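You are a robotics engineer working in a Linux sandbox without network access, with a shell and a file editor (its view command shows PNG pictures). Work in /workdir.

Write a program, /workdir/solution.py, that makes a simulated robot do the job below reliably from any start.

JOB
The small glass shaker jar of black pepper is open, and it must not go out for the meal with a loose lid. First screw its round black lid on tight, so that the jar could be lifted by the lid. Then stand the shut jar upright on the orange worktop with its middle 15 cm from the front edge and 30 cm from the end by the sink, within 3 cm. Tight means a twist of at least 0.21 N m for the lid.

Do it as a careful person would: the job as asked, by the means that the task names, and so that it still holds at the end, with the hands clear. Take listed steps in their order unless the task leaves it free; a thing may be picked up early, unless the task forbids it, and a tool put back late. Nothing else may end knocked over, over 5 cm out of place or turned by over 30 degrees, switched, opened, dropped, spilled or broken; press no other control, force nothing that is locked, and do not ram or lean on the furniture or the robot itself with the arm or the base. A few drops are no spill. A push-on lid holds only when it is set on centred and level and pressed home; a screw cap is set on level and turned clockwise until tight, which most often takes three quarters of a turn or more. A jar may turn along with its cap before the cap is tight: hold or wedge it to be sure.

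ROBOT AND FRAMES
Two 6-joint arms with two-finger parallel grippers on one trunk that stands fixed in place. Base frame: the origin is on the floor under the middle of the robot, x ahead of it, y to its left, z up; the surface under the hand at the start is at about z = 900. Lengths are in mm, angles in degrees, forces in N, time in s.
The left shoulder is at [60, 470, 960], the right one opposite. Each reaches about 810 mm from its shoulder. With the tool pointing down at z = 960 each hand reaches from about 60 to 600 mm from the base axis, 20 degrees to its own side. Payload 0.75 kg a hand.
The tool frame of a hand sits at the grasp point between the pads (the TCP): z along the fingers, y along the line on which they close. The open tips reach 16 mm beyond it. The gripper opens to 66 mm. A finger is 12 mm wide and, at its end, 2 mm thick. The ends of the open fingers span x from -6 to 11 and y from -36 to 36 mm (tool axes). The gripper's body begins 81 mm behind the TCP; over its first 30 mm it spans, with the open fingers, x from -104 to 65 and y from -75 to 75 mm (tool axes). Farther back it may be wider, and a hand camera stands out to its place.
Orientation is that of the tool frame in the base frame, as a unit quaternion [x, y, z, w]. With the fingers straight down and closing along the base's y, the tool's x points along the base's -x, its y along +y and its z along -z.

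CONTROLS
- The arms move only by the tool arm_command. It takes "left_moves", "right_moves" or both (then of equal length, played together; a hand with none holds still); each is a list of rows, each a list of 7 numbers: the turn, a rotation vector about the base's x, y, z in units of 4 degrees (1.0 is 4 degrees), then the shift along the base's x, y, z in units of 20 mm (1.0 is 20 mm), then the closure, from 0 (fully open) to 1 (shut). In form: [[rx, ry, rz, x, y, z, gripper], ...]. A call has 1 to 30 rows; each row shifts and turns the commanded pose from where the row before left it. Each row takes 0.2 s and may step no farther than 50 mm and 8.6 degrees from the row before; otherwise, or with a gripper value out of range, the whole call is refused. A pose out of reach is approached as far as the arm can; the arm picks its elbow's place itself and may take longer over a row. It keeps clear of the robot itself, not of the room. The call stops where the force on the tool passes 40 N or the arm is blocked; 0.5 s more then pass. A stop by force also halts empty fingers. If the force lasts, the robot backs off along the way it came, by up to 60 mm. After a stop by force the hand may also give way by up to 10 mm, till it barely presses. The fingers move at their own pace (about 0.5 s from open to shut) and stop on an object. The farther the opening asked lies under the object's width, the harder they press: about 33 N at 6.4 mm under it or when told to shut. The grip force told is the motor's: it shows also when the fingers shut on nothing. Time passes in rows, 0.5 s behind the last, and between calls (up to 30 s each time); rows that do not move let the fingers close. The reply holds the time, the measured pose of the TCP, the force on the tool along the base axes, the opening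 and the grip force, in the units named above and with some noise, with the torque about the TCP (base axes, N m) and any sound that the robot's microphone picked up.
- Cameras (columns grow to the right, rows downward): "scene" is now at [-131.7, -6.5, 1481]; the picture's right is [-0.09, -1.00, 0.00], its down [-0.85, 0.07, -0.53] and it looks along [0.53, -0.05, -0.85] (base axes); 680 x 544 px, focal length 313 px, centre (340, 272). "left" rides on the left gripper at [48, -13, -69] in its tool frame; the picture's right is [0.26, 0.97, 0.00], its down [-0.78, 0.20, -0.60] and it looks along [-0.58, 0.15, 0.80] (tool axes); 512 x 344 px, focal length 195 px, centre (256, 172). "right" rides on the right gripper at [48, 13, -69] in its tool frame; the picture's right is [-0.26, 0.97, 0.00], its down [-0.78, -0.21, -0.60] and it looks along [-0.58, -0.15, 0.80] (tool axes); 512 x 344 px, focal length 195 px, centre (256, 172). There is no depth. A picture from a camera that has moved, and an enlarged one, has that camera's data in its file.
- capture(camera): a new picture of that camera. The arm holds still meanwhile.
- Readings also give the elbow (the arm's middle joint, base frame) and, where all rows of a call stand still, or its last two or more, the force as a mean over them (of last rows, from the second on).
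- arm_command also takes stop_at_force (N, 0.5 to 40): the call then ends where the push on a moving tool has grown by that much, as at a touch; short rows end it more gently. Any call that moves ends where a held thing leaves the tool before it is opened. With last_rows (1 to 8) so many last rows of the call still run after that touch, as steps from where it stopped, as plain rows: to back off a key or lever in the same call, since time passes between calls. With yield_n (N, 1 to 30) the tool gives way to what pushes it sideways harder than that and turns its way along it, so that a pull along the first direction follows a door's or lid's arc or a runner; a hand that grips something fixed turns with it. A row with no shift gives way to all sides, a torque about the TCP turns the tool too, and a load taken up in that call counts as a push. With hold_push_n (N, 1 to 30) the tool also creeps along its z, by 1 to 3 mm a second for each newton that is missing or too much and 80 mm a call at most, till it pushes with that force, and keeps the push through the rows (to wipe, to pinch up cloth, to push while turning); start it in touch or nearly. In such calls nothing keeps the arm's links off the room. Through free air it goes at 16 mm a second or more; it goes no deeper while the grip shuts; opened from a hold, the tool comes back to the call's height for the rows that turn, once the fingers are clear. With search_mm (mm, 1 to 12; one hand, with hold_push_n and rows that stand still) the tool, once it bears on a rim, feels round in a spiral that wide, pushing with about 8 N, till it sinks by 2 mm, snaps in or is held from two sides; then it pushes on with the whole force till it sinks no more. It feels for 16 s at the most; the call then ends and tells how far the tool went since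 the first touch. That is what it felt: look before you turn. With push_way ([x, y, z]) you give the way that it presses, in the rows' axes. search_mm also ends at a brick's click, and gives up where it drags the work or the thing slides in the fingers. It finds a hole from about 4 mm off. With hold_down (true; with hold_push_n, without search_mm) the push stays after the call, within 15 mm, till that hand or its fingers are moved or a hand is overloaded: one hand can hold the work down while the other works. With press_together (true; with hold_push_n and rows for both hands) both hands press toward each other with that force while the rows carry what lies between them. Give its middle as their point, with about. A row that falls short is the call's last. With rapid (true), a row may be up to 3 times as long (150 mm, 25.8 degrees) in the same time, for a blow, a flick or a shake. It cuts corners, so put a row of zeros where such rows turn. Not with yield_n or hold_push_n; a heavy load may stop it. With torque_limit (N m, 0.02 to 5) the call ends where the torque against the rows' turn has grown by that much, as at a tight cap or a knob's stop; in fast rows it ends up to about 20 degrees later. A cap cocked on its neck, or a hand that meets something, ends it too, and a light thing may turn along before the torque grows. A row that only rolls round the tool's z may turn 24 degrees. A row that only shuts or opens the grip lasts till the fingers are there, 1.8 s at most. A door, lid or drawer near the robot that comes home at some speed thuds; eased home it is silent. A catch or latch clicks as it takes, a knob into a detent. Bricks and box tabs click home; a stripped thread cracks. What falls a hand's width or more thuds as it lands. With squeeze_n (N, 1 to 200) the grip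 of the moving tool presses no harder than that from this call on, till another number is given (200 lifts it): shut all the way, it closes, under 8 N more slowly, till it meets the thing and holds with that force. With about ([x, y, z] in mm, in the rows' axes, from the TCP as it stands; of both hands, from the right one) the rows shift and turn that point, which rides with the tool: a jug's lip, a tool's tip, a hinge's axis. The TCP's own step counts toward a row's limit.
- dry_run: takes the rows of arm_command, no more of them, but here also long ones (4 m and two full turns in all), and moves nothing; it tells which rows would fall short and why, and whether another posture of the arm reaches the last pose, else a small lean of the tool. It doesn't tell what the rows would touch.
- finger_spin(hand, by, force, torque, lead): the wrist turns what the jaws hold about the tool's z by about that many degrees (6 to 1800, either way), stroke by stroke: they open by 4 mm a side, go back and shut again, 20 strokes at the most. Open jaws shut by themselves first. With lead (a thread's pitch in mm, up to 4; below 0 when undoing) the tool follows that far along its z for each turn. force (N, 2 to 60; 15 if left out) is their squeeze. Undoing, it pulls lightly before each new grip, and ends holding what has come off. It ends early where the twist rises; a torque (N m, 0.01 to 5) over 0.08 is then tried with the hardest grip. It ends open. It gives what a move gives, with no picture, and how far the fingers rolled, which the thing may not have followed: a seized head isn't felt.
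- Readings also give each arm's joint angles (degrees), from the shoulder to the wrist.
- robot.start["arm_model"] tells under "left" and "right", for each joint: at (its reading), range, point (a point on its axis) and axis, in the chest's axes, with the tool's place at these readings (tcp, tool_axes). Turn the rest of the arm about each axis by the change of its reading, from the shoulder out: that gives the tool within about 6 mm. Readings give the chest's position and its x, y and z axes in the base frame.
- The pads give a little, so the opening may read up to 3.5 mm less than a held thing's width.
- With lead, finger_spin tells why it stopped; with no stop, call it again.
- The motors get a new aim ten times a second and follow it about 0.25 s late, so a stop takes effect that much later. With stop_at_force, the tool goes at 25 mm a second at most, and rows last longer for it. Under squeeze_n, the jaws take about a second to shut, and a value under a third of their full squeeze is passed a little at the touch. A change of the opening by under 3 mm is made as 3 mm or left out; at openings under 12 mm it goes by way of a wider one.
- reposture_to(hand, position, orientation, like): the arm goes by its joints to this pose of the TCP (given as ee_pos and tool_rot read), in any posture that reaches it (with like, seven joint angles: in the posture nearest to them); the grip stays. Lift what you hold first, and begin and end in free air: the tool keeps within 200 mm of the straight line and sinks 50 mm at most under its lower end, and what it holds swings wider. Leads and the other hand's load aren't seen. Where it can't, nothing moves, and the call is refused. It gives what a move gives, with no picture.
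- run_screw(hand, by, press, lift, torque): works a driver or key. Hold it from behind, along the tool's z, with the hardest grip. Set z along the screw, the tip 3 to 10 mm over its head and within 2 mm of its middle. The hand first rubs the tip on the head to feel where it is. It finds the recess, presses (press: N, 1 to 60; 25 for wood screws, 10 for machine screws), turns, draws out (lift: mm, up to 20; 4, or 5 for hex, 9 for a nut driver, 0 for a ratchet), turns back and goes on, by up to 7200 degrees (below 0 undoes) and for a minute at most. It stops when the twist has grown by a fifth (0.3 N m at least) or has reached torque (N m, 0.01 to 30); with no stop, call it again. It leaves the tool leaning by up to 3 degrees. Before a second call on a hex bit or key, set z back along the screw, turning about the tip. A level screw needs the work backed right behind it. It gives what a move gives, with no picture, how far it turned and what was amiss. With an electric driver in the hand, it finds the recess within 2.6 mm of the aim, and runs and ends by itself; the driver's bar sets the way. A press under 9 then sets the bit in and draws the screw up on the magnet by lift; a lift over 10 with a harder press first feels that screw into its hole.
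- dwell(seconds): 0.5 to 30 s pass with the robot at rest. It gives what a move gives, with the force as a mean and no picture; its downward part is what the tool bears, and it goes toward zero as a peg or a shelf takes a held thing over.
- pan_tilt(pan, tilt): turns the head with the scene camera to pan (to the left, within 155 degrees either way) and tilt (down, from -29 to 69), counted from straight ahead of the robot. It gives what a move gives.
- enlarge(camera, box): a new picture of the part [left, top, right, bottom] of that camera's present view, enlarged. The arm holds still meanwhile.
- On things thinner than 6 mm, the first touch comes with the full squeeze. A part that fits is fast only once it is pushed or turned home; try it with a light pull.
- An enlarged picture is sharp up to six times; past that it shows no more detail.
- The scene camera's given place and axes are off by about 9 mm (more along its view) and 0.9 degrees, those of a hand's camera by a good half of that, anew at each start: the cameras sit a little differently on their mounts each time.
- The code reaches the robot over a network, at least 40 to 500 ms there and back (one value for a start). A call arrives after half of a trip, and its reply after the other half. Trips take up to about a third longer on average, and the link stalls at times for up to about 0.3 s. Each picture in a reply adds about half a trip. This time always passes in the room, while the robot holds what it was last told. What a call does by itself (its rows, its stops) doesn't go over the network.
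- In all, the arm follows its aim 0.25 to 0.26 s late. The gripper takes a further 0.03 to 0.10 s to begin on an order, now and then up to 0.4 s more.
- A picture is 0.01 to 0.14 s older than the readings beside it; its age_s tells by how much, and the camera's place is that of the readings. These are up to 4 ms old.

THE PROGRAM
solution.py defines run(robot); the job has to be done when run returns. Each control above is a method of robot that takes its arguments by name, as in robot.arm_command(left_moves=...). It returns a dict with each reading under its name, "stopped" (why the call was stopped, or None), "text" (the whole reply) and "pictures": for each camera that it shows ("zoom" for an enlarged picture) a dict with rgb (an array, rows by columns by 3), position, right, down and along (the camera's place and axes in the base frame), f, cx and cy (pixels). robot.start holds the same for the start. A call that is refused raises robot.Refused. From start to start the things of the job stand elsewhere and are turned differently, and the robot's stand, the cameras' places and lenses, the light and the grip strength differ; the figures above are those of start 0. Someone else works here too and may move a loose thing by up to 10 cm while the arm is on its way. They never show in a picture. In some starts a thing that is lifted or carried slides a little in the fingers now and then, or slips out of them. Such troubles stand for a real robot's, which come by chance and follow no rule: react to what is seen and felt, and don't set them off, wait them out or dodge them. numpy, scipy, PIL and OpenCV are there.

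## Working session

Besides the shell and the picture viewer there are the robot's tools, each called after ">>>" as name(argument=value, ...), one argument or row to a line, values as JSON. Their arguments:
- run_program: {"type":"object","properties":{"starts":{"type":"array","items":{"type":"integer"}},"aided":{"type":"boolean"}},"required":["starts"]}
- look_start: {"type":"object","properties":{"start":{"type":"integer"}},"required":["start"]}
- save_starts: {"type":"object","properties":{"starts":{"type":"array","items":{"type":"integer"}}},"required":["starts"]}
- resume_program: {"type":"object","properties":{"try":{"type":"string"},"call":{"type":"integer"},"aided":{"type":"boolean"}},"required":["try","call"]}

Start 0 reads:
clock: 0.0
left_ee_pos: [279.5, 217.8, 1147.7]
left_tool_rot: [0.001, 1.0, 0.003, -0.005]
left_contact_force: [-0.2, 1.0, -0.1]
left_torque: [-0.03, -0.03, 0.02]
left_finger_gap: 66.0
left_grip_force: 0.0
left_joint angles: [48.9, -2.0, 0.0, 75.5, 0.2, 107.2, 48.8]
left_elbow: [92.0, 433.1, 1262.0]
right_ee_pos: [286.8, -42.7, 1104.8]
right_tool_rot: [-0.001, 1.0, -0.006, -0.004]
right_contact_force: [0.7, 1.6, 1.9]
right_torque: [0.0, 0.02, 0.01]
right_finger_gap: 66.0
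right_grip_force: 0.0
right_joint angles: [62.0, 33.4, 0.0, 31.6, 0.1, 115.9, 61.9]
right_elbow: [161.0, -279.9, 1178.0]
chest position: [0.2, -0.2, 960.0]
chest axes: [[1.0, -0.0002, 0.0], [0.0002, 1.0, 0.0], [0.0, 0.0, 1.0]]
head pan, tilt: [-5.0, 58.0]
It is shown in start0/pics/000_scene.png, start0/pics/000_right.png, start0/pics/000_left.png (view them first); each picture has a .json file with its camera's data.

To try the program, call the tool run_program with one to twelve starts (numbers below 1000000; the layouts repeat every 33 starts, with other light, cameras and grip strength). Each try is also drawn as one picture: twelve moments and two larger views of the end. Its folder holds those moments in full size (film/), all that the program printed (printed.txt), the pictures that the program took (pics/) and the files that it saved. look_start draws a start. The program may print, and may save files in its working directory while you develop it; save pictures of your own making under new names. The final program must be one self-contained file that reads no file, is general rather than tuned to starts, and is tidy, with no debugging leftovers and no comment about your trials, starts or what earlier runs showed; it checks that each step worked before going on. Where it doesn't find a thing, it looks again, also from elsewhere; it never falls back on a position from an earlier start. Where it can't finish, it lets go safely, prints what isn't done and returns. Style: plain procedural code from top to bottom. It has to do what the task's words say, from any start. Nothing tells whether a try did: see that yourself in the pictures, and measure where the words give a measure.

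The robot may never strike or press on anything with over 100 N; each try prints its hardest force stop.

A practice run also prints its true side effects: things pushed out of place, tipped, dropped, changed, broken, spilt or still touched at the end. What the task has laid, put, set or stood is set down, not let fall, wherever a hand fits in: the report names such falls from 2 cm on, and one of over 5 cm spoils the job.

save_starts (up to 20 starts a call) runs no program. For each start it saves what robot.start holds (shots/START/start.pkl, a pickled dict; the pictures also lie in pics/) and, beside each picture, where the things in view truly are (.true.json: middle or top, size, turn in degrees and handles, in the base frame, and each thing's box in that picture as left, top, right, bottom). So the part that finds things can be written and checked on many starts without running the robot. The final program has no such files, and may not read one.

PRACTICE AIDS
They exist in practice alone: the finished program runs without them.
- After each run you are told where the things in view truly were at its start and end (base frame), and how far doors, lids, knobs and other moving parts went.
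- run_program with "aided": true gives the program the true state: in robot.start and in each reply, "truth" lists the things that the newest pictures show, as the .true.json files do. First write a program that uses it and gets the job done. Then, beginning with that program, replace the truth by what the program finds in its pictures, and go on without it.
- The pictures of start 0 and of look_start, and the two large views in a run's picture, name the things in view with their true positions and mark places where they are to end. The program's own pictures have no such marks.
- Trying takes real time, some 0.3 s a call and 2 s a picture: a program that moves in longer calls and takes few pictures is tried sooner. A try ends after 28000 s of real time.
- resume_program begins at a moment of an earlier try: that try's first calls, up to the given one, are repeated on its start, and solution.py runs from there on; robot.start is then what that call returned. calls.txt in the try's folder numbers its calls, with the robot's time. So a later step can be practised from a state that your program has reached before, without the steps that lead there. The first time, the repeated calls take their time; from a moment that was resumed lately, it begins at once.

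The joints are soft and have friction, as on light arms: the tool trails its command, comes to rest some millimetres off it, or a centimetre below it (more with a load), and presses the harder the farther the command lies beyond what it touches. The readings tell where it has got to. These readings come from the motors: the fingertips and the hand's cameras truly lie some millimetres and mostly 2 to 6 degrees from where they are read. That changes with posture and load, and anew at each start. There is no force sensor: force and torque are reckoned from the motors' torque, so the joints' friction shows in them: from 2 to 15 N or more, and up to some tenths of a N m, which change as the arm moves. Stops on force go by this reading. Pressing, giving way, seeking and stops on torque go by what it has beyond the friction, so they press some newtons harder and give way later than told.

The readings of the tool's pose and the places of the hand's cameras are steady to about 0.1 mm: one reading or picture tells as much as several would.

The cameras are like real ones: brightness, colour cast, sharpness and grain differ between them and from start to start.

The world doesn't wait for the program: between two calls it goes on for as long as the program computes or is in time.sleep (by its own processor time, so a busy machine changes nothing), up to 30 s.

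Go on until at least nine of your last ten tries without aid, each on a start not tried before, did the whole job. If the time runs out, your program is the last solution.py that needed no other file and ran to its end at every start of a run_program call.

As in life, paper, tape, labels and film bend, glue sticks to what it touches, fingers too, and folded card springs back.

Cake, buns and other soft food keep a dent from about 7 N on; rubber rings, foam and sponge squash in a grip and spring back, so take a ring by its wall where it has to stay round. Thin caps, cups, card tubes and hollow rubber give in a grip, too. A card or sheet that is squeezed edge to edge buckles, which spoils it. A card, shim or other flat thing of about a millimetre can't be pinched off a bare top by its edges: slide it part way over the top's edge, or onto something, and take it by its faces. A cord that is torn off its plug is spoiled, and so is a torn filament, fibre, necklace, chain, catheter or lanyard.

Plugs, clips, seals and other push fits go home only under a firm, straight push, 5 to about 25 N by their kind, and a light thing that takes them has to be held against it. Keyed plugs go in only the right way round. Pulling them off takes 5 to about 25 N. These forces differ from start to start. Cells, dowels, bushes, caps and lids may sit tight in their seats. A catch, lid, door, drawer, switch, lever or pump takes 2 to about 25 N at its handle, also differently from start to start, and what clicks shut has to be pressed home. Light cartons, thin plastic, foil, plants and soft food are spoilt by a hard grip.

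```bash
cd /workdir; ls -laR . | head -50; cat start0/pics/*.json; nproc; free -g
```

```text
.:
total 16
drwxr-xr-x  4 agent agent 4096 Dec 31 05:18 .
drwxr-xr-x 22 root  root  4096 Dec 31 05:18 ..
drwxr-xr-x  2 agent agent 4096 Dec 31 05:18 pics
drwxr-xr-x  3 agent agent 4096 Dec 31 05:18 start0

./pics:
total 8
drwxr-xr-x 2 agent agent 4096 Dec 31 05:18 .
drwxr-xr-x 4 agent agent 4096 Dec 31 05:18 ..

./start0:
total 12
drwxr-xr-x 3 agent agent 4096 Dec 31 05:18 .
drwxr-xr-x 4 agent agent 4096 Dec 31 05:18 ..
drwxr-xr-x 2 agent agent 4096 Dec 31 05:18 pics

./start0/pics:
total 1016
drwxr-xr-x 2 agent agent   4096 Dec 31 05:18 .
drwxr-xr-x 3 agent agent   4096 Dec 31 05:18 ..
-rw-r--r-- 1 agent agent    196 Jan  1  1970 000_left.json
-rw-r--r-- 1 agent agent 242644 Jan  1  1970 000_left.png
-rw-r--r-- 1 agent agent    197 Jan  1  1970 000_right.json
-rw-r--r-- 1 agent agent 258362 Jan  1  1970 000_right.png
-rw-r--r-- 1 agent agent    195 Jan  1  1970 000_scene.json
-rw-r--r-- 1 agent agent 509807 Jan  1  1970 000_scene.png
{"position": [232.8, 204.6, 1217.7], "right": [-0.2549, 0.9669, 0.0064], "down": [0.7812, 0.2021, 0.5908], "along": [0.5699, 0.1556, -0.8069], "f": 194.9, "cx": 256.0, "cy": 172.0, "age_s": 0.047}{"position": [239.5, -29.8, 1173.9], "right": [0.2539, 0.9671, -0.0157], "down": [0.7807, -0.1953, 0.5936], "along": [0.5709, -0.1629, -0.8046], "f": 194.9, "cx": 256.0, "cy": 172.0, "age_s": 0.02}{"position": [-131.7, -6.5, 1481.0], "right": [-0.087, -0.9962, 0.0], "down": [-0.8451, 0.0738, -0.5294], "along": [0.5274, -0.046, -0.8484], "f": 312.9, "cx": 340.0, "cy": 272.0, "age_s": 0.033}2
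               total        used        free      shared  buff/cache   available
Mem:               3           0           3           0           0           3
Swap:              0           0           0
```

View /workdir/start0/pics/000_scene.png

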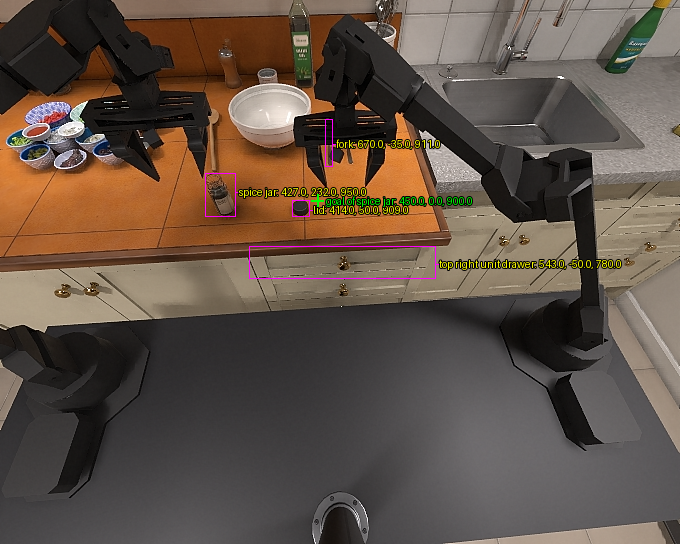

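View /workdir/start0/pics/000_right.png

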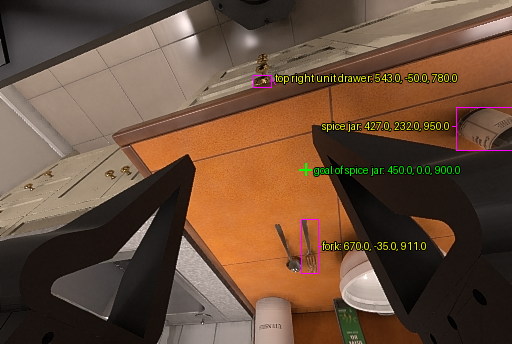

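View /workdir/start0/pics/000_left.png

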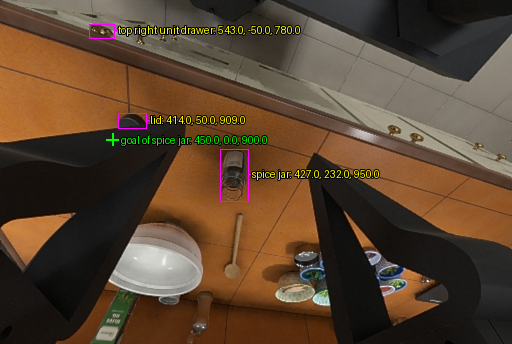

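>>> save_starts(
  starts=[0,1,2,3,4,5,6,7,8,9,10,11,12,13,14,15,16,17,18,19],
)

```text
shots/0: start.pkl, pics/000_scene.true.json, pics/000_right.true.json, pics/000_left.true.json
shots/1: start.pkl, pics/000_scene.true.json, pics/000_right.true.json, pics/000_left.true.json
shots/2: start.pkl, pics/000_scene.true.json, pics/000_right.true.json, pics/000_left.true.json
shots/3: start.pkl, pics/000_scene.true.json, pics/000_right.true.json, pics/000_left.true.json
shots/4: start.pkl, pics/000_scene.true.json, pics/000_right.true.json, pics/000_left.true.json
shots/5: start.pkl, pics/000_scene.true.json, pics/000_right.true.json, pics/000_left.true.json
shots/6: start.pkl, pics/000_scene.true.json, pics/000_right.true.json, pics/000_left.true.json
shots/7: start.pkl, pics/000_scene.true.json, pics/000_right.true.json, pics/000_left.true.json
shots/8: start.pkl, pics/000_scene.true.json, pics/000_right.true.json, pics/000_left.true.json
shots/9: start.pkl, pics/000_scene.true.json, pics/000_right.true.json, pics/000_left.true.json
shots/10: start.pkl, pics/000_scene.true.json, pics/000_right.true.json, pics/000_left.true.json
shots/11: start.pkl, pics/000_scene.true.json, pics/000_right.true.json, pics/000_left.true.json
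shots/12: start.pkl, pics/000_scene.true.json, pics/000_right.true.json, pics/000_left.true.json
shots/13: start.pkl, pics/000_scene.true.json, pics/000_right.true.json, pics/000_left.true.json
shots/14: start.pkl, pics/000_scene.true.json, pics/000_right.true.json, pics/000_left.true.json
shots/15: start.pkl, pics/000_scene.true.json, pics/000_right.true.json, pics/000_left.true.json
shots/16: start.pkl, pics/000_scene.true.json, pics/000_right.true.json, pics/000_left.true.json
shots/17: start.pkl, pics/000_scene.true.json, pics/000_right.true.json, pics/000_left.true.json
shots/18: start.pkl, pics/000_scene.true.json, pics/000_right.true.json, pics/000_left.true.json
shots/19: start.pkl, pics/000_scene.true.json, pics/000_right.true.json, pics/000_left.true.json
```

```bash
cd /workdir; cat shots/0/pics/000_scene.true.json; echo; cat shots/1/pics/000_scene.true.json; echo; ls shots/0/pics; python3 -c "
import pickle,pprint
s=pickle.load(open('shots/0/start.pkl','rb'))
for k,v in s.items():
    if k=='pictures':
        for c,p in v.items(): print(c,{a:(b if a!='rgb' else b.shape) for a,b in p.items()})
    else: print(k, ':', end=' '); pprint.pprint(v,width=200)
"; python3 -c "import cv2,scipy,numpy;print(cv2.__version__,scipy.__version__,numpy.__version__)"; python3 --version; pip list 2>/dev/null
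```

```text
{"time_s": 0.0, "things": [{"name": "spice jar", "centre": [427.0, 232.0, 950.0], "size": [43.0, 43.0, 100.0], "yaw": 19.0, "tilt": 0, "foot_top_z": [900.0, 1000.0], "box": [205, 173, 235, 216]}, {"name": "right end of the worktop", "top": [710.0, 30.0, 900.0], "size": [600.0, 740.0], "yaw": -90.0}, {"name": "lid", "centre": [414.0, 50.0, 909.0], "size": [39.0, 39.0, 18.0], "yaw": -90.0, "tilt": 0, "foot_top_z": [900.0, 918.0], "box": [292, 200, 309, 216]}, {"name": "top right unit drawer", "centre": [543.0, -50.0, 780.0], "handles": [[311.0, -50.0, 797.0]], "moves": "slides", "axis": [-1.0, 0.0, 0.0], "now": 0.0, "shut_open": [0.0, 475.0], "box": [249, 246, 435, 278]}, {"name": "fork", "centre": [670.0, -35.0, 911.0], "size": [195.0, 25.0, 22.0], "yaw": -2.0, "tilt": 0, "foot_top_z": [900.0, 922.0], "handles": [[643.0, -34.0, 907.0]], "box": [325, 119, 332, 166]}]}
{"time_s": 0.0, "things": [{"name": "spice jar", "centre": [406.0, 64.0, 950.0], "size": [43.0, 43.0, 100.0], "yaw": 158.0, "tilt": 0, "foot_top_z": [900.0, 1000.0], "box": [239, 197, 263, 233]}, {"name": "right end of the worktop", "top": [760.0, -70.0, 900.0], "size": [600.0, 740.0], "yaw": -90.0}, {"name": "lid", "centre": [430.0, -14.0, 909.0], "size": [39.0, 39.0, 18.0], "yaw": -90.0, "tilt": 0, "foot_top_z": [900.0, 918.0], "box": [274, 207, 289, 221]}]}
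000_left.json
000_left.png
000_left.true.json
000_right.json
000_right.png
000_right.true.json
000_scene.json
000_scene.png
000_scene.true.json
stopped : None
text : ('clock: 0.0\n'
 'left_ee_pos: [279.5, 217.8, 1147.7]\n'
 'left_tool_rot: [0.001, 1.0, 0.003, -0.005]\n'
 'left_contact_force: [-0.2, 1.0, -0.1]\n'
 'left_torque: [-0.03, -0.03, 0.02]\n'
 'left_finger_gap: 66.0\n'
 'left_grip_force: 0.0\n'
 'left_joint angles: [48.9, -2.0, 0.0, 75.5, 0.2, 107.2, 48.8]\n'
 'left_elbow: [92.0, 433.1, 1262.0]\n'
 'right_ee_pos: [286.8, -42.7, 1104.8]\n'
 'right_tool_rot: [-0.001, 1.0, -0.006, -0.004]\n'
 'right_contact_force: [0.7, 1.6, 1.9]\n'
 'right_torque: [0.0, 0.02, 0.01]\n'
 'right_finger_gap: 66.0\n'
 'right_grip_force: 0.0\n'
 'right_joint angles: [62.0, 33.4, 0.0, 31.6, 0.1, 115.9, 61.9]\n'
 'right_elbow: [161.0, -279.9, 1178.0]\n'
 'chest position: [0.2, -0.2, 960.0]\n'
 'chest axes: [[1.0, -0.0002, 0.0], [0.0002, 1.0, 0.0], [0.0, 0.0, 1.0]]\n'
 'head pan, tilt: [-5.0, 58.0]')
clock : 0.0
left_ee_pos : [279.5, 217.8, 1147.7]
left_tool_rot : [0.001, 1.0, 0.003, -0.005]
left_contact_force : [-0.2, 1.0, -0.1]
left_torque : [-0.03, -0.03, 0.02]
left_finger_gap : 66.0
left_grip_force : 0.0
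left_joint angles : [48.9, -2.0, 0.0, 75.5, 0.2, 107.2, 48.8]
left_elbow : [92.0, 433.1, 1262.0]
right_ee_pos : [286.8, -42.7, 1104.8]
right_tool_rot : [-0.001, 1.0, -0.006, -0.004]
right_contact_force : [0.7, 1.6, 1.9]
right_torque : [0.0, 0.02, 0.01]
right_finger_gap : 66.0
right_grip_force : 0.0
right_joint angles : [62.0, 33.4, 0.0, 31.6, 0.1, 115.9, 61.9]
right_elbow : [161.0, -279.9, 1178.0]
chest position : [0.2, -0.2, 960.0]
chest axes : [[1.0, -0.0002, 0.0], [0.0002, 1.0, 0.0], [0.0, 0.0, 1.0]]
head pan, tilt : [-5.0, 58.0]
scene {'position': array([-131.7,   -6.5, 1481. ]), 'right': array([-0.087 , -0.9962,  0.    ]), 'down': array([-0.8451,  0.0738, -0.5294]), 'along': array([ 0.5274, -0.046 , -0.8484]), 'f': 312.9, 'cx': 340.0, 'cy': 272.0, 'age_s': 0.033, 'rgb': (544, 680, 3)}
right {'position': array([ 239.5,  -29.8, 1173.9]), 'right': array([ 0.2539,  0.9671, -0.0157]), 'down': array([ 0.7807, -0.1953,  0.5936]), 'along': array([ 0.5709, -0.1629, -0.8046]), 'f': 194.9, 'cx': 256.0, 'cy': 172.0, 'age_s': 0.02, 'rgb': (344, 512, 3)}
left {'position': array([ 232.8,  204.6, 1217.7]), 'right': array([-0.2549,  0.9669,  0.0064]), 'down': array([0.7812, 0.2021, 0.5908]), 'along': array([ 0.5699,  0.1556, -0.8069]), 'f': 194.9, 'cx': 256.0, 'cy': 172.0, 'age_s': 0.047, 'rgb': (344, 512, 3)}
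arm_model : {'left': {'at': [48.9, -2.04, 0.0, 75.46, 0.18, 107.19, 48.82],
          'axis': [[0.0, 0.0, -1.0], [0.7536, 0.6573, 0.0], [0.0, 0.0, 0.0], [0.7536, 0.6573, 0.0], [-0.63, 0.7223, -0.2853], [0.7542, 0.6567, -0.003], [0.0092, -0.0061, 0.9999]],
          'point': [[60.0, 470.0, -48.0], [60.0, 470.0, 0.0], [60.0, 470.0, 0.0], [92.1, 433.2, 301.9], [218.1, 288.7, 359.0], [281.1, 216.5, 387.5], [280.1, 217.1, 282.8]],
          'range': [[-175.0, 175.0], [-104.0, 70.0], [0.0, 0.0], [2.0, 178.0], [-175.0, 175.0], [-105.0, 126.0], [-175.0, 175.0]],
          'slides': [False, False, False, False, False, False, False],
          'tcp': [279.3, 217.7, 187.8],
          'tool_axes': [[-1.0, 0.0015, 0.0085], [0.0015, 1.0, 0.0061], [-0.0084, 0.0061, -0.9999]]},
 'right': {'at': [62.01, 33.4, 0.0, 31.6, 0.09, 115.85, 61.9],
           'axis': [[0.0, 0.0, 1.0], [-0.883, 0.4693, 0.0], [0.0, 0.0, 0.0], [-0.883, 0.4693, 0.0], [0.4253, 0.8003, 0.4226], [-0.8833, 0.4687, 0.0013], [-0.0082, -0.0125, -0.9999]],
           'point': [[60.0, -470.0, -48.1], [60.0, -470.0, 0.0], [60.0, -470.0, 0.0], [160.8, -280.3, 217.7], [245.9, -120.2, 302.2], [288.4, -40.2, 344.5], [287.6, -41.5, 239.7]],
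           'range': [[-175.0, 175.0], [-104.0, 70.0], [0.0, 0.0], [2.0, 178.0], [-175.0, 175.0], [-105.0, 126.0], [-175.0, 175.0]],
           'slides': [False, False, False, False, False, False, False],
           'tcp': [286.9, -42.7, 144.7],
           'tool_axes': [[-1.0, -0.0018, 0.0074], [-0.0019, 0.9999, -0.0125], [-0.0074, -0.0125, -0.9999]]}}
4.12.0 1.16.1 2.3.5
Python 3.13.15
```

>>> save_starts(
  starts=[20,21,22,23,24,25,26,27,28,29,30,31,32,33,34,35,36,37,38,39],
)

```text
shots/20: start.pkl, pics/000_scene.true.json, pics/000_right.true.json, pics/000_left.true.json
shots/21: start.pkl, pics/000_scene.true.json, pics/000_right.true.json, pics/000_left.true.json
shots/22: start.pkl, pics/000_scene.true.json, pics/000_right.true.json, pics/000_left.true.json
shots/23: start.pkl, pics/000_scene.true.json, pics/000_right.true.json, pics/000_left.true.json
shots/24: start.pkl, pics/000_scene.true.json, pics/000_right.true.json, pics/000_left.true.json
shots/25: start.pkl, pics/000_scene.true.json, pics/000_right.true.json, pics/000_left.true.json
shots/26: start.pkl, pics/000_scene.true.json, pics/000_right.true.json, pics/000_left.true.json
shots/27: start.pkl, pics/000_scene.true.json, pics/000_right.true.json, pics/000_left.true.json
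shots/28: start.pkl, pics/000_scene.true.json, pics/000_right.true.json, pics/000_left.true.json
shots/29: start.pkl, pics/000_scene.true.json, pics/000_right.true.json, pics/000_left.true.json
shots/30: start.pkl, pics/000_scene.true.json, pics/000_right.true.json, pics/000_left.true.json
shots/31: start.pkl, pics/000_scene.true.json, pics/000_right.true.json, pics/000_left.true.json
shots/32: start.pkl, pics/000_scene.true.json, pics/000_right.true.json, pics/000_left.true.json
shots/33: start.pkl, pics/000_scene.true.json, pics/000_right.true.json, pics/000_left.true.json
shots/34: start.pkl, pics/000_scene.true.json, pics/000_right.true.json, pics/000_left.true.json
shots/35: start.pkl, pics/000_scene.true.json, pics/000_right.true.json, pics/000_left.true.json
shots/36: start.pkl, pics/000_scene.true.json, pics/000_right.true.json, pics/000_left.true.json
shots/37: start.pkl, pics/000_scene.true.json, pics/000_right.true.json, pics/000_left.true.json
shots/38: start.pkl, pics/000_scene.true.json, pics/000_right.true.json, pics/000_left.true.json
shots/39: start.pkl, pics/000_scene.true.json, pics/000_right.true.json, pics/000_left.true.json
```

```bash
cd /workdir; cat > ov.py <<'E'
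import pickle,json,glob,numpy as np,cv2
for s in range(40):
    try: st=pickle.load(open(f'shots/{s}/start.pkl','rb'))
    except: continue
    th={}
    for c in ['scene','left','right']:
        for t in json.load(open(f'shots/{s}/pics/000_{c}.true.json'))['things']: th[t['name']]=t
    p=st['pictures']['scene']
    print(s,'jar',th.get('spice jar',{}).get('centre'),th.get('spice jar',{}).get('size'),'lid',th.get('lid',{}).get('centre'),th.get('lid',{}).get('size'),th.get('lid',{}).get('tilt'),'top',th.get('right end of the worktop',{}).get('top'),th.get('right end of the worktop',{}).get('yaw'),'dr',th.get('top right unit drawer',{}).get('handles'))
    print('     L',st['left_ee_pos'],'R',st['right_ee_pos'],st['head pan, tilt'],p['position'],p['f'],st['pictures']['left']['f'],st['pictures']['right']['f'],[k for k in th if k not in('spice jar','lid','right end of the worktop','top right unit drawer')])
E
python3 ov.py
```

```text
0 jar [427.0, 232.0, 950.0] [43.0, 43.0, 100.0] lid [414.0, 50.0, 909.0] [39.0, 39.0, 18.0] 0 top [710.0, 30.0, 900.0] -90.0 dr [[311.0, -50.0, 797.0]]
     L [279.5, 217.8, 1147.7] R [286.8, -42.7, 1104.8] [-5.0, 58.0] [-131.7   -6.5 1481. ] 312.9 194.9 194.9 ['fork']
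1 jar [406.0, 64.0, 950.0] [43.0, 43.0, 100.0] lid [430.0, -14.0, 909.0] [39.0, 39.0, 18.0] 0 top [760.0, -70.0, 900.0] -90.0 dr None
     L [270.1, 106.0, 1106.3] R [266.8, -114.9, 1126.0] [-16.0, 58.5] [-134.9  -20.7 1480.5] 269.9 194.9 194.9 []
2 jar [308.0, 125.0, 950.0] [43.0, 43.0, 100.0] lid [364.0, 50.0, 909.0] [39.0, 39.0, 18.0] 0 top [660.0, 30.0, 900.0] -90.0 dr [[261.0, -50.0, 797.0]]
     L [320.1, 269.7, 1131.6] R [279.1, -79.8, 1128.8] [8.2, 61.4] [-136.6   10.2 1476.7] 280.9 194.9 194.9 ['mixing bowl', 'steel cup', 'wooden spoon', 'fork', 'spoon', 'olive bowl']
3 jar [314.0, 250.0, 950.0] [43.0, 43.0, 100.0] lid [330.0, 176.0, 909.0] [39.0, 39.0, 18.0] 0 top [660.0, 30.0, 900.0] -90.0 dr None
     L [298.7, 293.6, 1152.8] R [300.4, -470.1, 1158.6] [5.5, 59.7] [-134.     7.  1478.8] 302.3 194.9 194.9 ['steel cup', 'mixing bowl']
4 jar [292.0, 125.0, 950.0] [43.0, 43.0, 100.0] lid [298.0, 0.0, 909.0] [39.0, 39.0, 18.0] 0 top [660.0, -20.0, 900.0] -90.0 dr [[261.0, -100.0, 797.0]]
     L [293.7, 198.4, 1106.3] R [276.4, -87.9, 1106.0] [-11.9, 62.6] [-139.   -14.2 1475.2] 281.4 194.9 194.9 ['fork', 'mixing bowl', 'spoon', 'steel cup', 'wooden spoon']
5 jar [342.0, 355.0, 950.0] [43.0, 43.0, 100.0] lid [330.0, 147.0, 909.0] [39.0, 39.0, 18.0] 0 top [660.0, 80.0, 900.0] -90.0 dr None
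     L [264.3, 384.0, 1191.3] R [300.5, -470.3, 1158.7] [9.7, 51.0] [-124.1   14.2 1490.8] 290.7 194.9 194.9 []
6 jar [303.0, 328.0, 950.0] [43.0, 43.0, 100.0] lid [330.0, 116.0, 909.0] [39.0, 39.0, 18.0] 0 top [660.0, 30.0, 900.0] -90.0 dr None
     L [351.2, 414.3, 1132.8] R [300.1, -470.7, 1158.3] [-1.2, 42.2] [-114.1   -1.9 1504.5] 284.9 194.9 194.9 ['olive', 'steel cup', 'olive bowl', 'mint bowl', 'anchovy fillet', 'anchovy dish', 'mayonnaise bowl', 'wooden spoon', 'garlic dish']
7 jar [361.0, 245.0, 950.0] [43.0, 43.0, 100.0] lid [380.0, 170.0, 909.0] [39.0, 39.0, 18.0] 0 top [710.0, 30.0, 900.0] -90.0 dr None
     L [308.1, 282.8, 1174.2] R [300.5, -470.7, 1158.3] [4.1, 38.9] [-111.6    6.8 1509.9] 286.2 194.9 194.9 []
8 jar [373.0, 87.0, 950.0] [43.0, 43.0, 100.0] lid [330.0, 15.0, 909.0] [39.0, 39.0, 18.0] 0 top [660.0, 30.0, 900.0] -90.0 dr [[261.0, -50.0, 797.0]]
     L [288.9, 205.5, 1106.7] R [272.9, -99.1, 1106.3] [15.4, 49.1] [-124.    22.9 1493.7] 256.1 194.9 194.9 ['mixing bowl', 'fork', 'spoon']
9 jar [471.0, 139.0, 950.0] [43.0, 43.0, 100.0] lid [380.0, 32.0, 909.0] [39.0, 39.0, 18.0] 0 top [710.0, -120.0, 900.0] -90.0 dr [[311.0, -200.0, 797.0]]
     L [304.2, 741.5, 1094.5] R [272.4, -98.8, 1106.1] [-9.9, 44.2] [-117.3  -15.8 1501.3] 265.6 194.9 194.9 ['kitchen scale tare button', 'gherkin piece', 'gherkin bowl', 'teaspoon', 'anchovy dish', 'chilli sauce dish', 'anchovy fillet', 'celery bowl']
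10 jar [327.0, 288.0, 950.0] [43.0, 43.0, 100.0] lid [330.0, 158.0, 909.0] [39.0, 39.0, 18.0] 0 top [660.0, 30.0, 900.0] -90.0 dr None
     L [334.0, 399.9, 1108.2] R [300.3, -470.2, 1158.5] [0.5, 42.5] [-1.143e+02  9.000e-01  1.504e+03] 338.1 194.9 194.9 ['olive', 'steel cup', 'olive bowl', 'mint bowl', 'anchovy dish', 'wooden spoon', 'mayonnaise bowl', 'garlic dish']
11 jar [390.0, 279.0, 950.0] [43.0, 43.0, 100.0] lid [330.0, 192.0, 909.0] [39.0, 39.0, 18.0] 0 top [660.0, 30.0, 900.0] -90.0 dr None
     L [349.8, 456.8, 1139.8] R [300.4, -470.3, 1158.0] [-1.2, 37.4] [-110.1   -2.  1512.4] 262.0 194.9 194.9 ['olive', 'olive bowl', 'steel cup', 'anchovy fillet', 'anchovy dish']
12 jar [425.0, 175.0, 950.0] [43.0, 43.0, 100.0] lid [380.0, 69.0, 909.0] [39.0, 39.0, 18.0] 0 top [710.0, -120.0, 900.0] -90.0 dr [[311.0, -200.0, 797.0]]
     L [330.7, 256.6, 1107.1] R [274.7, -93.3, 1105.9] [-12.4, 39.2] [-113.8  -20.5 1509.3] 272.5 194.9 194.9 ['olive', 'steel cup', 'olive bowl', 'anchovy fillet', 'anchovy dish']
13 jar [404.0, 139.0, 950.0] [43.0, 43.0, 100.0] lid [380.0, 19.0, 909.0] [39.0, 39.0, 18.0] 0 top [710.0, 30.0, 900.0] -90.0 dr [[311.0, -50.0, 797.0]]
     L [304.2, 182.3, 1106.7] R [276.8, -86.8, 1105.0] [-1.3, 52.9] [-125.1   -1.9 1488.1] 294.0 194.9 194.9 ['mixing bowl']
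14 jar [514.0, 109.0, 950.0] [43.0, 43.0, 100.0] lid [430.0, 93.0, 909.0] [39.0, 39.0, 18.0] 0 top [760.0, -70.0, 900.0] -90.0 dr None
     L [302.7, 184.0, 1132.5] R [277.1, -85.6, 1105.3] [-2.1, 30.9] [-106.    -3.8 1523.7] 267.1 194.9 194.9 []
15 jar [462.0, 160.0, 950.0] [43.0, 43.0, 100.0] lid [380.0, 108.0, 909.0] [39.0, 39.0, 18.0] 0 top [710.0, -20.0, 900.0] -90.0 dr [[311.0, -100.0, 797.0]]
     L [323.2, 265.3, 1107.1] R [282.2, -68.9, 1104.8] [6.5, 37.6] [-110.9   10.9 1512.2] 289.1 194.9 194.9 ['steel cup', 'olive bowl']
16 jar [320.0, 113.0, 950.0] [43.0, 43.0, 100.0] lid [330.0, 40.0, 909.0] [39.0, 39.0, 18.0] 0 top [660.0, -170.0, 900.0] -90.0 dr [[261.0, -250.0, 797.0]]
     L [261.4, 126.4, 1106.1] R [277.6, -86.1, 1129.4] [-11.3, 41.7] [-115.5  -18.3 1505.2] 344.2 194.9 194.9 ['mixing bowl', 'steel cup', 'olive bowl']
17 jar [432.0, 350.0, 950.0] [43.0, 43.0, 100.0] lid [380.0, 286.0, 909.0] [39.0, 39.0, 18.0] 0 top [710.0, 80.0, 900.0] -90.0 dr None
     L [353.2, 408.2, 1107.6] R [300.4, -470.1, 1158.1] [16.0, 47.5] [-122.5   24.3 1496.1] 320.5 194.9 194.9 ['steel cup', 'olive', 'olive bowl', 'wooden spoon', 'mint bowl']
18 jar [390.0, 286.0, 950.0] [43.0, 43.0, 100.0] lid [330.0, 107.0, 909.0] [39.0, 39.0, 18.0] 0 top [660.0, 30.0, 900.0] -90.0 dr None
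     L [287.1, 352.4, 1108.2] R [300.2, -470.0, 1158.5] [-1.9, 59.4] [-133.2   -2.4 1479.3] 340.9 194.9 194.9 ['steel cup', 'olive', 'olive bowl']
19 jar [364.0, 298.0, 950.0] [43.0, 43.0, 100.0] lid [380.0, 107.0, 909.0] [39.0, 39.0, 18.0] 0 top [710.0, 30.0, 900.0] -90.0 dr None
     L [336.1, 435.0, 1151.6] R [300.5, -470.3, 1158.9] [1.3, 43.5] [-115.2    2.1 1502.5] 341.3 194.9 194.9 ['olive', 'olive bowl', 'steel cup', 'anchovy fillet', 'anchovy dish']
20 jar [416.0, 153.0, 950.0] [43.0, 43.0, 100.0] lid [430.0, 24.0, 909.0] [39.0, 39.0, 18.0] 0 top [760.0, -70.0, 900.0] -90.0 dr None
     L [310.1, 171.9, 1105.8] R [283.1, -63.5, 1106.0] [-13.1, 35.5] [-111.4  -22.3 1515.7] 270.3 194.9 194.9 []
21 jar [349.0, 158.0, 950.0] [43.0, 43.0, 100.0] lid [297.0, 50.0, 909.0] [39.0, 39.0, 18.0] 0 top [660.0, 30.0, 900.0] -90.0 dr [[261.0, -50.0, 797.0]]
     L [308.8, 283.1, 1136.2] R [282.7, -65.7, 1105.2] [6.5, 56.8] [-130.3    8.8 1482.7] 319.7 194.9 194.9 ['fork', 'spoon', 'steel cup', 'mixing bowl', 'wooden spoon', 'olive bowl']
22 jar [353.0, 222.0, 950.0] [43.0, 43.0, 100.0] lid [330.0, 100.0, 909.0] [39.0, 39.0, 18.0] 0 top [660.0, 30.0, 900.0] -90.0 dr [[261.0, -50.0, 797.0]]
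     L [316.5, 354.9, 1107.6] R [288.3, -33.4, 1105.4] [1.1, 48.9] [-120.6    1.6 1493.9] 335.4 194.9 194.9 ['steel cup', 'olive', 'olive bowl', 'fork', 'spoon', 'wooden spoon', 'mixing bowl', 'mint bowl']
23 jar [348.0, 238.0, 950.0] [43.0, 43.0, 100.0] lid [330.0, 153.0, 909.0] [39.0, 39.0, 18.0] 0 top [660.0, 30.0, 900.0] -90.0 dr None
     L [354.1, 353.6, 1131.5] R [300.5, -470.6, 1158.5] [-4.4, 42.0] [-114.2   -7.2 1504.7] 315.5 194.9 194.9 ['olive', 'steel cup', 'olive bowl', 'wooden spoon', 'mint bowl', 'mixing bowl', 'anchovy fillet', 'anchovy dish', 'mayonnaise bowl']
24 jar [502.0, 113.0, 950.0] [43.0, 43.0, 100.0] lid [430.0, 38.0, 909.0] [39.0, 39.0, 18.0] 0 top [760.0, -70.0, 900.0] -90.0 dr None
     L [297.4, 193.6, 1107.0] R [280.9, -73.1, 1105.9] [-15.3, 36.8] [-113.2  -25.6 1513.4] 304.7 194.9 194.9 []
25 jar [325.0, 143.0, 950.0] [43.0, 43.0, 100.0] lid [292.0, 50.0, 909.0] [39.0, 39.0, 18.0] 0 top [660.0, 30.0, 900.0] -90.0 dr [[261.0, -50.0, 797.0]]
     L [293.9, 198.8, 1106.8] R [287.9, -36.5, 1105.4] [-2.7, 56.0] [-128.9   -3.7 1483.7] 290.5 194.9 194.9 ['fork', 'mixing bowl', 'spoon']
26 jar [405.0, 72.0, 950.0] [43.0, 43.0, 100.0] lid [330.0, 30.0, 909.0] [39.0, 39.0, 18.0] 0 top [660.0, -20.0, 900.0] -90.0 dr [[261.0, -100.0, 797.0]]
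     L [263.6, 122.3, 1106.5] R [265.6, -117.1, 1105.8] [-1.9, 38.2] [-110.8   -3.2 1511.1] 323.5 194.9 194.9 ['fork', 'mixing bowl', 'spoon']
27 jar [376.0, 227.0, 950.0] [43.0, 43.0, 100.0] lid [330.0, 103.0, 909.0] [39.0, 39.0, 18.0] 0 top [660.0, -20.0, 900.0] -90.0 dr None
     L [331.1, 256.3, 1107.3] R [300.5, -469.6, 1158.5] [1.5, 59.1] [-132.7    2.  1479.7] 352.1 194.9 194.9 ['steel cup', 'olive', 'wooden spoon', 'olive bowl', 'mixing bowl', 'mint bowl']
28 jar [351.0, 157.0, 950.0] [43.0, 43.0, 100.0] lid [427.0, 0.0, 909.0] [39.0, 39.0, 18.0] 0 top [710.0, -20.0, 900.0] -90.0 dr [[311.0, -100.0, 797.0]]
     L [300.9, 187.3, 1106.6] R [282.3, -66.9, 1104.8] [-3.1, 37.2] [-110.1   -5.3 1512.8] 283.7 194.9 194.9 []
29 jar [400.0, 232.0, 950.0] [43.0, 43.0, 100.0] lid [330.0, 140.0, 909.0] [39.0, 39.0, 18.0] 0 top [660.0, 30.0, 900.0] -90.0 dr None
     L [322.3, 267.6, 1129.0] R [300.1, -469.9, 1158.2] [5.2, 46.7] [-118.7    8.2 1497.3] 324.8 194.9 194.9 ['mixing bowl', 'steel cup', 'wooden spoon', 'olive bowl']
30 jar [357.0, 71.0, 950.0] [43.0, 43.0, 100.0] lid [330.0, -112.0, 909.0] [39.0, 39.0, 18.0] 0 top [660.0, -170.0, 900.0] -90.0 dr [[261.0, -250.0, 797.0]]
     L [284.9, 58.2, 1104.9] R [292.0, -201.4, 1107.2] [-16.8, 57.6] [-134.1  -22.  1481.6] 315.2 194.9 194.9 ['fork', 'spoon', 'mixing bowl', 'steel cup', 'wooden spoon']
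31 jar [469.0, 282.0, 950.0] [43.0, 43.0, 100.0] lid [346.0, 100.0, 909.0] [39.0, 39.0, 18.0] 0 top [710.0, 80.0, 900.0] -90.0 dr None
     L [288.7, 302.7, 1155.0] R [300.4, -470.6, 1158.1] [8.5, 38.4] [-112.    14.2 1510.8] 345.6 194.9 194.9 []
32 jar [291.0, 286.0, 950.0] [43.0, 43.0, 100.0] lid [330.0, 142.0, 909.0] [39.0, 39.0, 18.0] 0 top [660.0, -20.0, 900.0] -90.0 dr None
     L [286.9, 376.0, 1136.7] R [300.5, -470.5, 1157.8] [4.5, 42.7] [-114.8    7.3 1503.7] 294.1 194.9 194.9 ['olive', 'olive bowl', 'steel cup', 'anchovy fillet', 'anchovy dish']
33 jar [427.0, 232.0, 950.0] [43.0, 43.0, 100.0] lid [414.0, 50.0, 909.0] [39.0, 39.0, 18.0] 0 top [710.0, 30.0, 900.0] -90.0 dr None
     L [286.5, 208.2, 1134.1] R [300.7, -470.0, 1158.3] [-1.8, 52.6] [-124.7   -2.6 1488.6] 301.1 194.9 194.9 []
34 jar [406.0, 64.0, 950.0] [43.0, 43.0, 100.0] lid [430.0, -14.0, 909.0] [39.0, 39.0, 18.0] 0 top [760.0, -70.0, 900.0] -90.0 dr None
     L [275.2, 92.4, 1105.7] R [273.9, -96.1, 1105.4] [-4.8, 42.3] [-114.4   -7.7 1504.3] 313.5 194.9 194.9 []
35 jar [308.0, 125.0, 950.0] [43.0, 43.0, 100.0] lid [364.0, 50.0, 909.0] [39.0, 39.0, 18.0] 0 top [660.0, 30.0, 900.0] -90.0 dr [[261.0, -50.0, 797.0]]
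     L [350.2, 280.6, 1107.0] R [280.1, -76.4, 1105.1] [3.7, 52.6] [-125.     5.3 1488.5] 339.2 194.9 194.9 ['steel cup', 'mixing bowl', 'wooden spoon', 'olive bowl', 'olive', 'fork', 'spoon', 'mint bowl']
36 jar [314.0, 250.0, 950.0] [43.0, 43.0, 100.0] lid [330.0, 176.0, 909.0] [39.0, 39.0, 18.0] 0 top [660.0, 30.0, 900.0] -90.0 dr None
     L [377.3, 438.5, 1142.0] R [300.4, -469.8, 1158.6] [12.8, 46.2] [-120.    19.8 1498.1] 297.4 194.9 194.9 ['olive', 'steel cup', 'olive bowl', 'mint bowl', 'anchovy fillet', 'anchovy dish']
37 jar [292.0, 125.0, 950.0] [43.0, 43.0, 100.0] lid [298.0, 0.0, 909.0] [39.0, 39.0, 18.0] 0 top [660.0, -20.0, 900.0] -90.0 dr [[261.0, -100.0, 797.0]]
     L [291.1, 202.1, 1106.5] R [276.5, -88.1, 1105.8] [-14.5, 58.6] [-134.6  -18.7 1480.2] 269.1 194.9 194.9 ['fork', 'mixing bowl', 'spoon', 'steel cup', 'wooden spoon']
38 jar [342.0, 355.0, 950.0] [43.0, 43.0, 100.0] lid [330.0, 147.0, 909.0] [39.0, 39.0, 18.0] 0 top [660.0, 80.0, 900.0] -90.0 dr None
     L [332.2, 387.3, 1145.6] R [300.6, -470.2, 1158.7] [2.4, 54.9] [-124.4    3.5 1480.9] 298.6 194.9 194.9 ['olive', 'steel cup', 'olive bowl', 'wooden spoon', 'mixing bowl']
39 jar [303.0, 328.0, 950.0] [43.0, 43.0, 100.0] lid [330.0, 116.0, 909.0] [39.0, 39.0, 18.0] 0 top [660.0, 30.0, 900.0] -90.0 dr None
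     L [392.0, 430.1, 1107.0] R [300.3, -470.8, 1158.4] [2.8, 43.8] [-115.6    4.4 1501.8] 279.5 194.9 194.9 ['olive', 'steel cup', 'olive bowl', 'mint bowl', 'anchovy fillet', 'anchovy dish', 'mayonnaise bowl', 'wooden spoon', 'garlic dish']
```

```bash
cd /workdir; mkdir -p v; cat > mont.py <<'E'
import sys,cv2,numpy as np
def mont(files,out,cols=3,scale=1.0,labels=None):
    ims=[cv2.imread(f) if isinstance(f,str) else f for f in files]
    h=max(i.shape[0] for i in ims);w=max(i.shape[1] for i in ims)
    rows=(len(ims)+cols-1)//cols
    M=np.zeros((rows*h,cols*w,3),np.uint8)
    for k,i in enumerate(ims):
        i=i.copy()
        if labels: cv2.putText(i,str(labels[k]),(5,20),0,0.6,(0,255,255),2)
        M[k//cols*h:k//cols*h+i.shape[0],k%cols*w:k%cols*w+i.shape[1]]=i
    if scale!=1: M=cv2.resize(M,None,fx=scale,fy=scale,interpolation=cv2.INTER_AREA if scale<1 else cv2.INTER_CUBIC)
    cv2.imwrite(out,M)
if __name__=='__main__':
    mont(sys.argv[4:],sys.argv[1],int(sys.argv[2]),float(sys.argv[3]),[f.split('/')[-3]+'/'+f.split('/')[-1] if f.count('/')>1 else f for f in sys.argv[4:]])
E
python3 mont.py v/a.png 3 0.9 shots/{1,3,5,6,9,14}/pics/000_scene.png; python3 mont.py v/b.png 3 0.9 shots/{16,17,24,30,31,32}/pics/000_scene.png
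```

```text
(no output)
```

View /workdir/v/a.png

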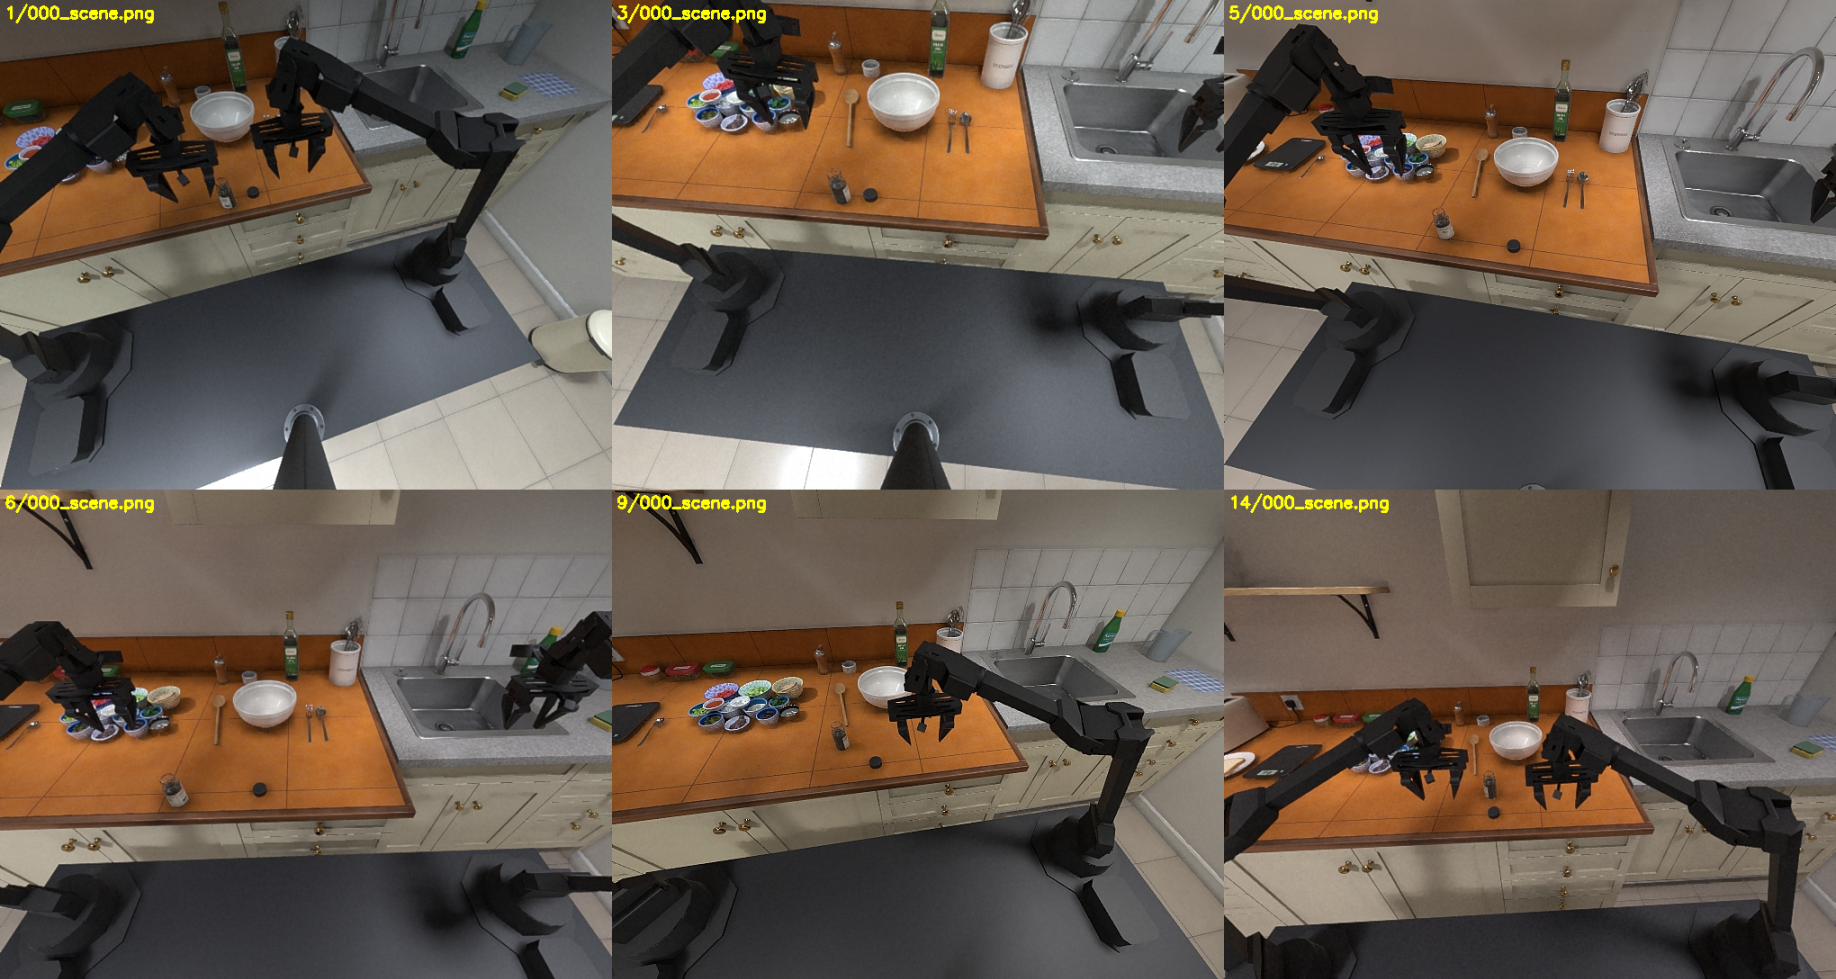

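View /workdir/v/b.png

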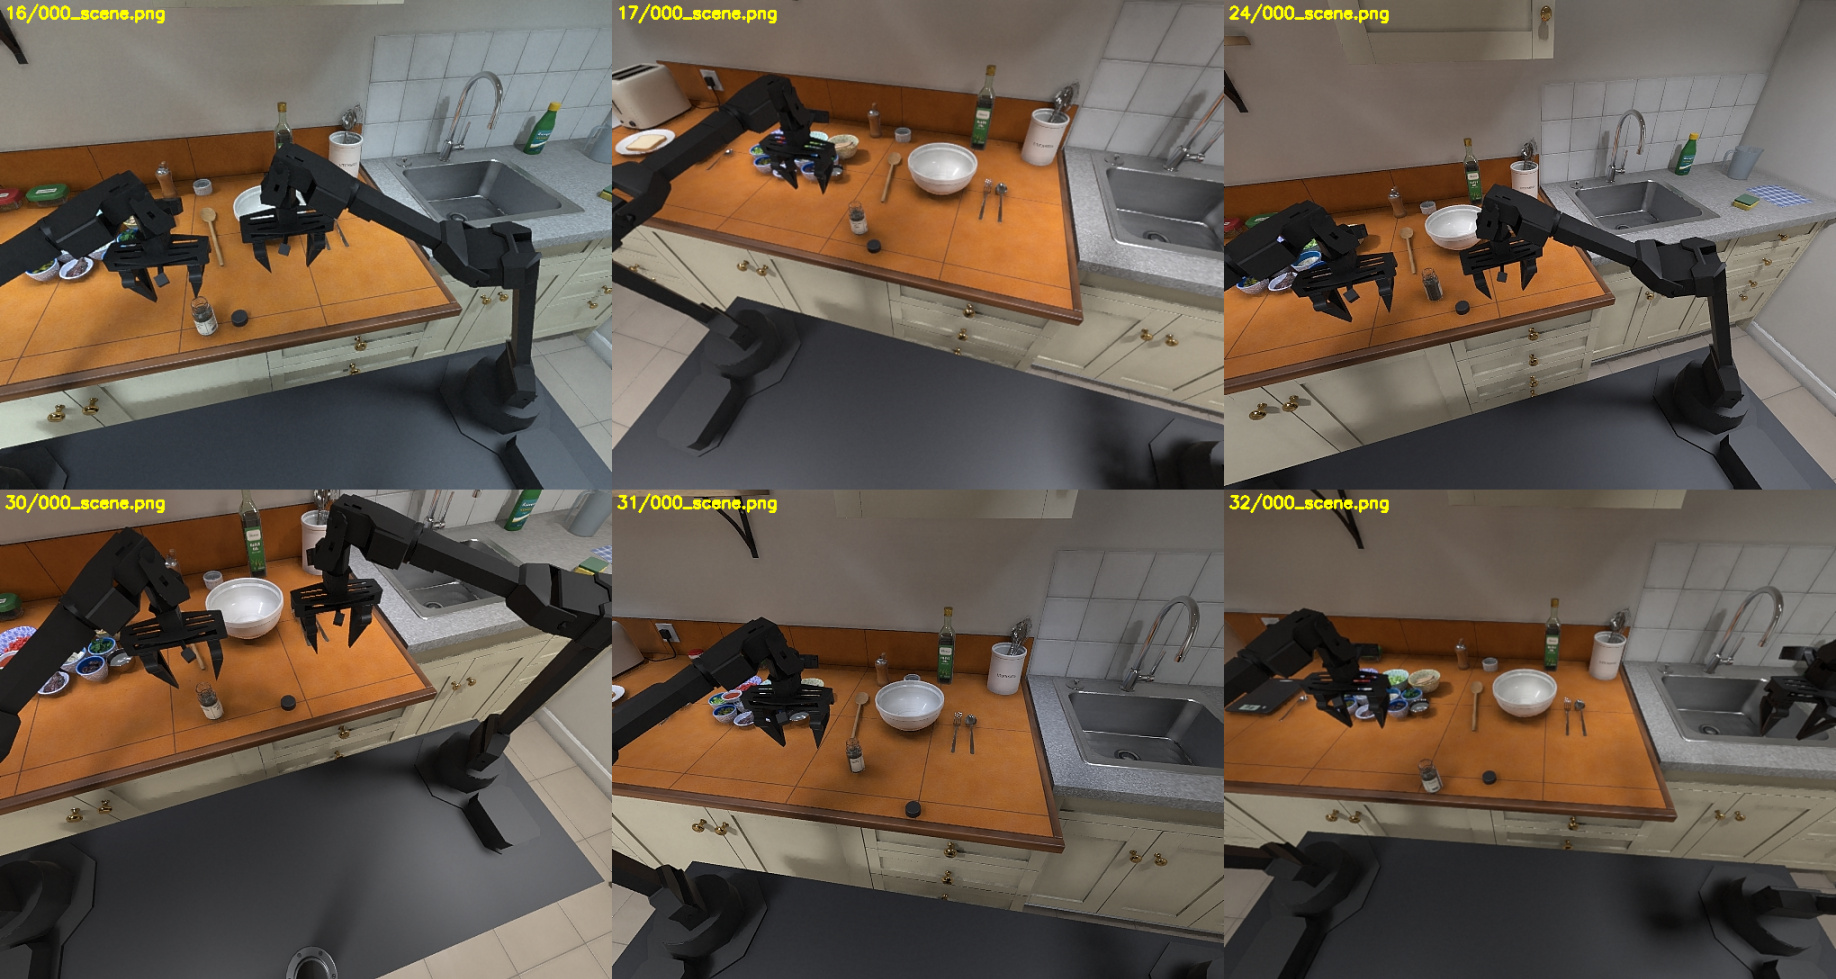

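```bash
cd /workdir; cat > solution.py <<'E'
import numpy as np, pickle, time, inspect
from scipy.spatial.transform import Rotation as Rot

def proj(p,X):
    d=np.array(X)-p['position']
    return np.array([p['cx']+p['f']*d@p['right']/(d@p['along']),p['cy']+p['f']*d@p['down']/(d@p['along'])])

def run(robot):
    s=robot.start
    print(s.get('truth'))
    T={t['name']:t for t in s['truth']} if isinstance(s['truth'],list) else None
    r=robot.arm_command(left_moves=[[0,0,0,0,1,0,0]]*8,right_moves=[[0,0,0,0,-1.5,0,0]]*8)
    print(r['text'],list(r.keys()),list(r['pictures']))
    r=robot.arm_command(left_moves=[[0,0,0,0,0,0,0]]*2,right_moves=[[0,0,0,0,0,0,0]]*2)
    print(r['text'])
    r=robot.arm_command(left_moves=[[0,0,0,0,0,0,0]]*2,right_moves=[[0,0,0,0,0,0,0]]*2)
    print(r['left_ee_pos'],r['right_ee_pos'],r['clock'])
    for k in range(6):
        r=robot.arm_command(left_moves=[[0,0,0,0.05,0,0,0]],right_moves=[[0,0,0,0,0,0.05,0]])
        print(r['left_ee_pos'],r['right_ee_pos'],r['clock'])
    for k in range(6):
        r=robot.arm_command(left_moves=[[0,0,0,-0.05,0,0,0]],right_moves=[[0,0,0,0,0,-0.05,0]])
        print(r['left_ee_pos'],r['right_ee_pos'],r['clock'])
    r=robot.pan_tilt(pan=0,tilt=45)
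    print(r['text'],list(r['pictures']))
    r=robot.capture(camera='scene')
    print(r['text'])
    p=r['pictures']['scene']
    for X in ([427,232,950],[414,50,909],[300,-300,900]):
        u,v=proj(p,X)
        r=robot.enlarge(camera='scene',box=[int(u-50),int(v-40),int(u+50),int(v+40)])
        z=r['pictures']['zoom']
        print(r['text'],{k:(v if k!='rgb' else v.shape) for k,v in z.items()})
    r=robot.dry_run(left_moves=[[0,0,0,10,-20,-10,0]])
    print(r)
E
```

```text
(no output)
```

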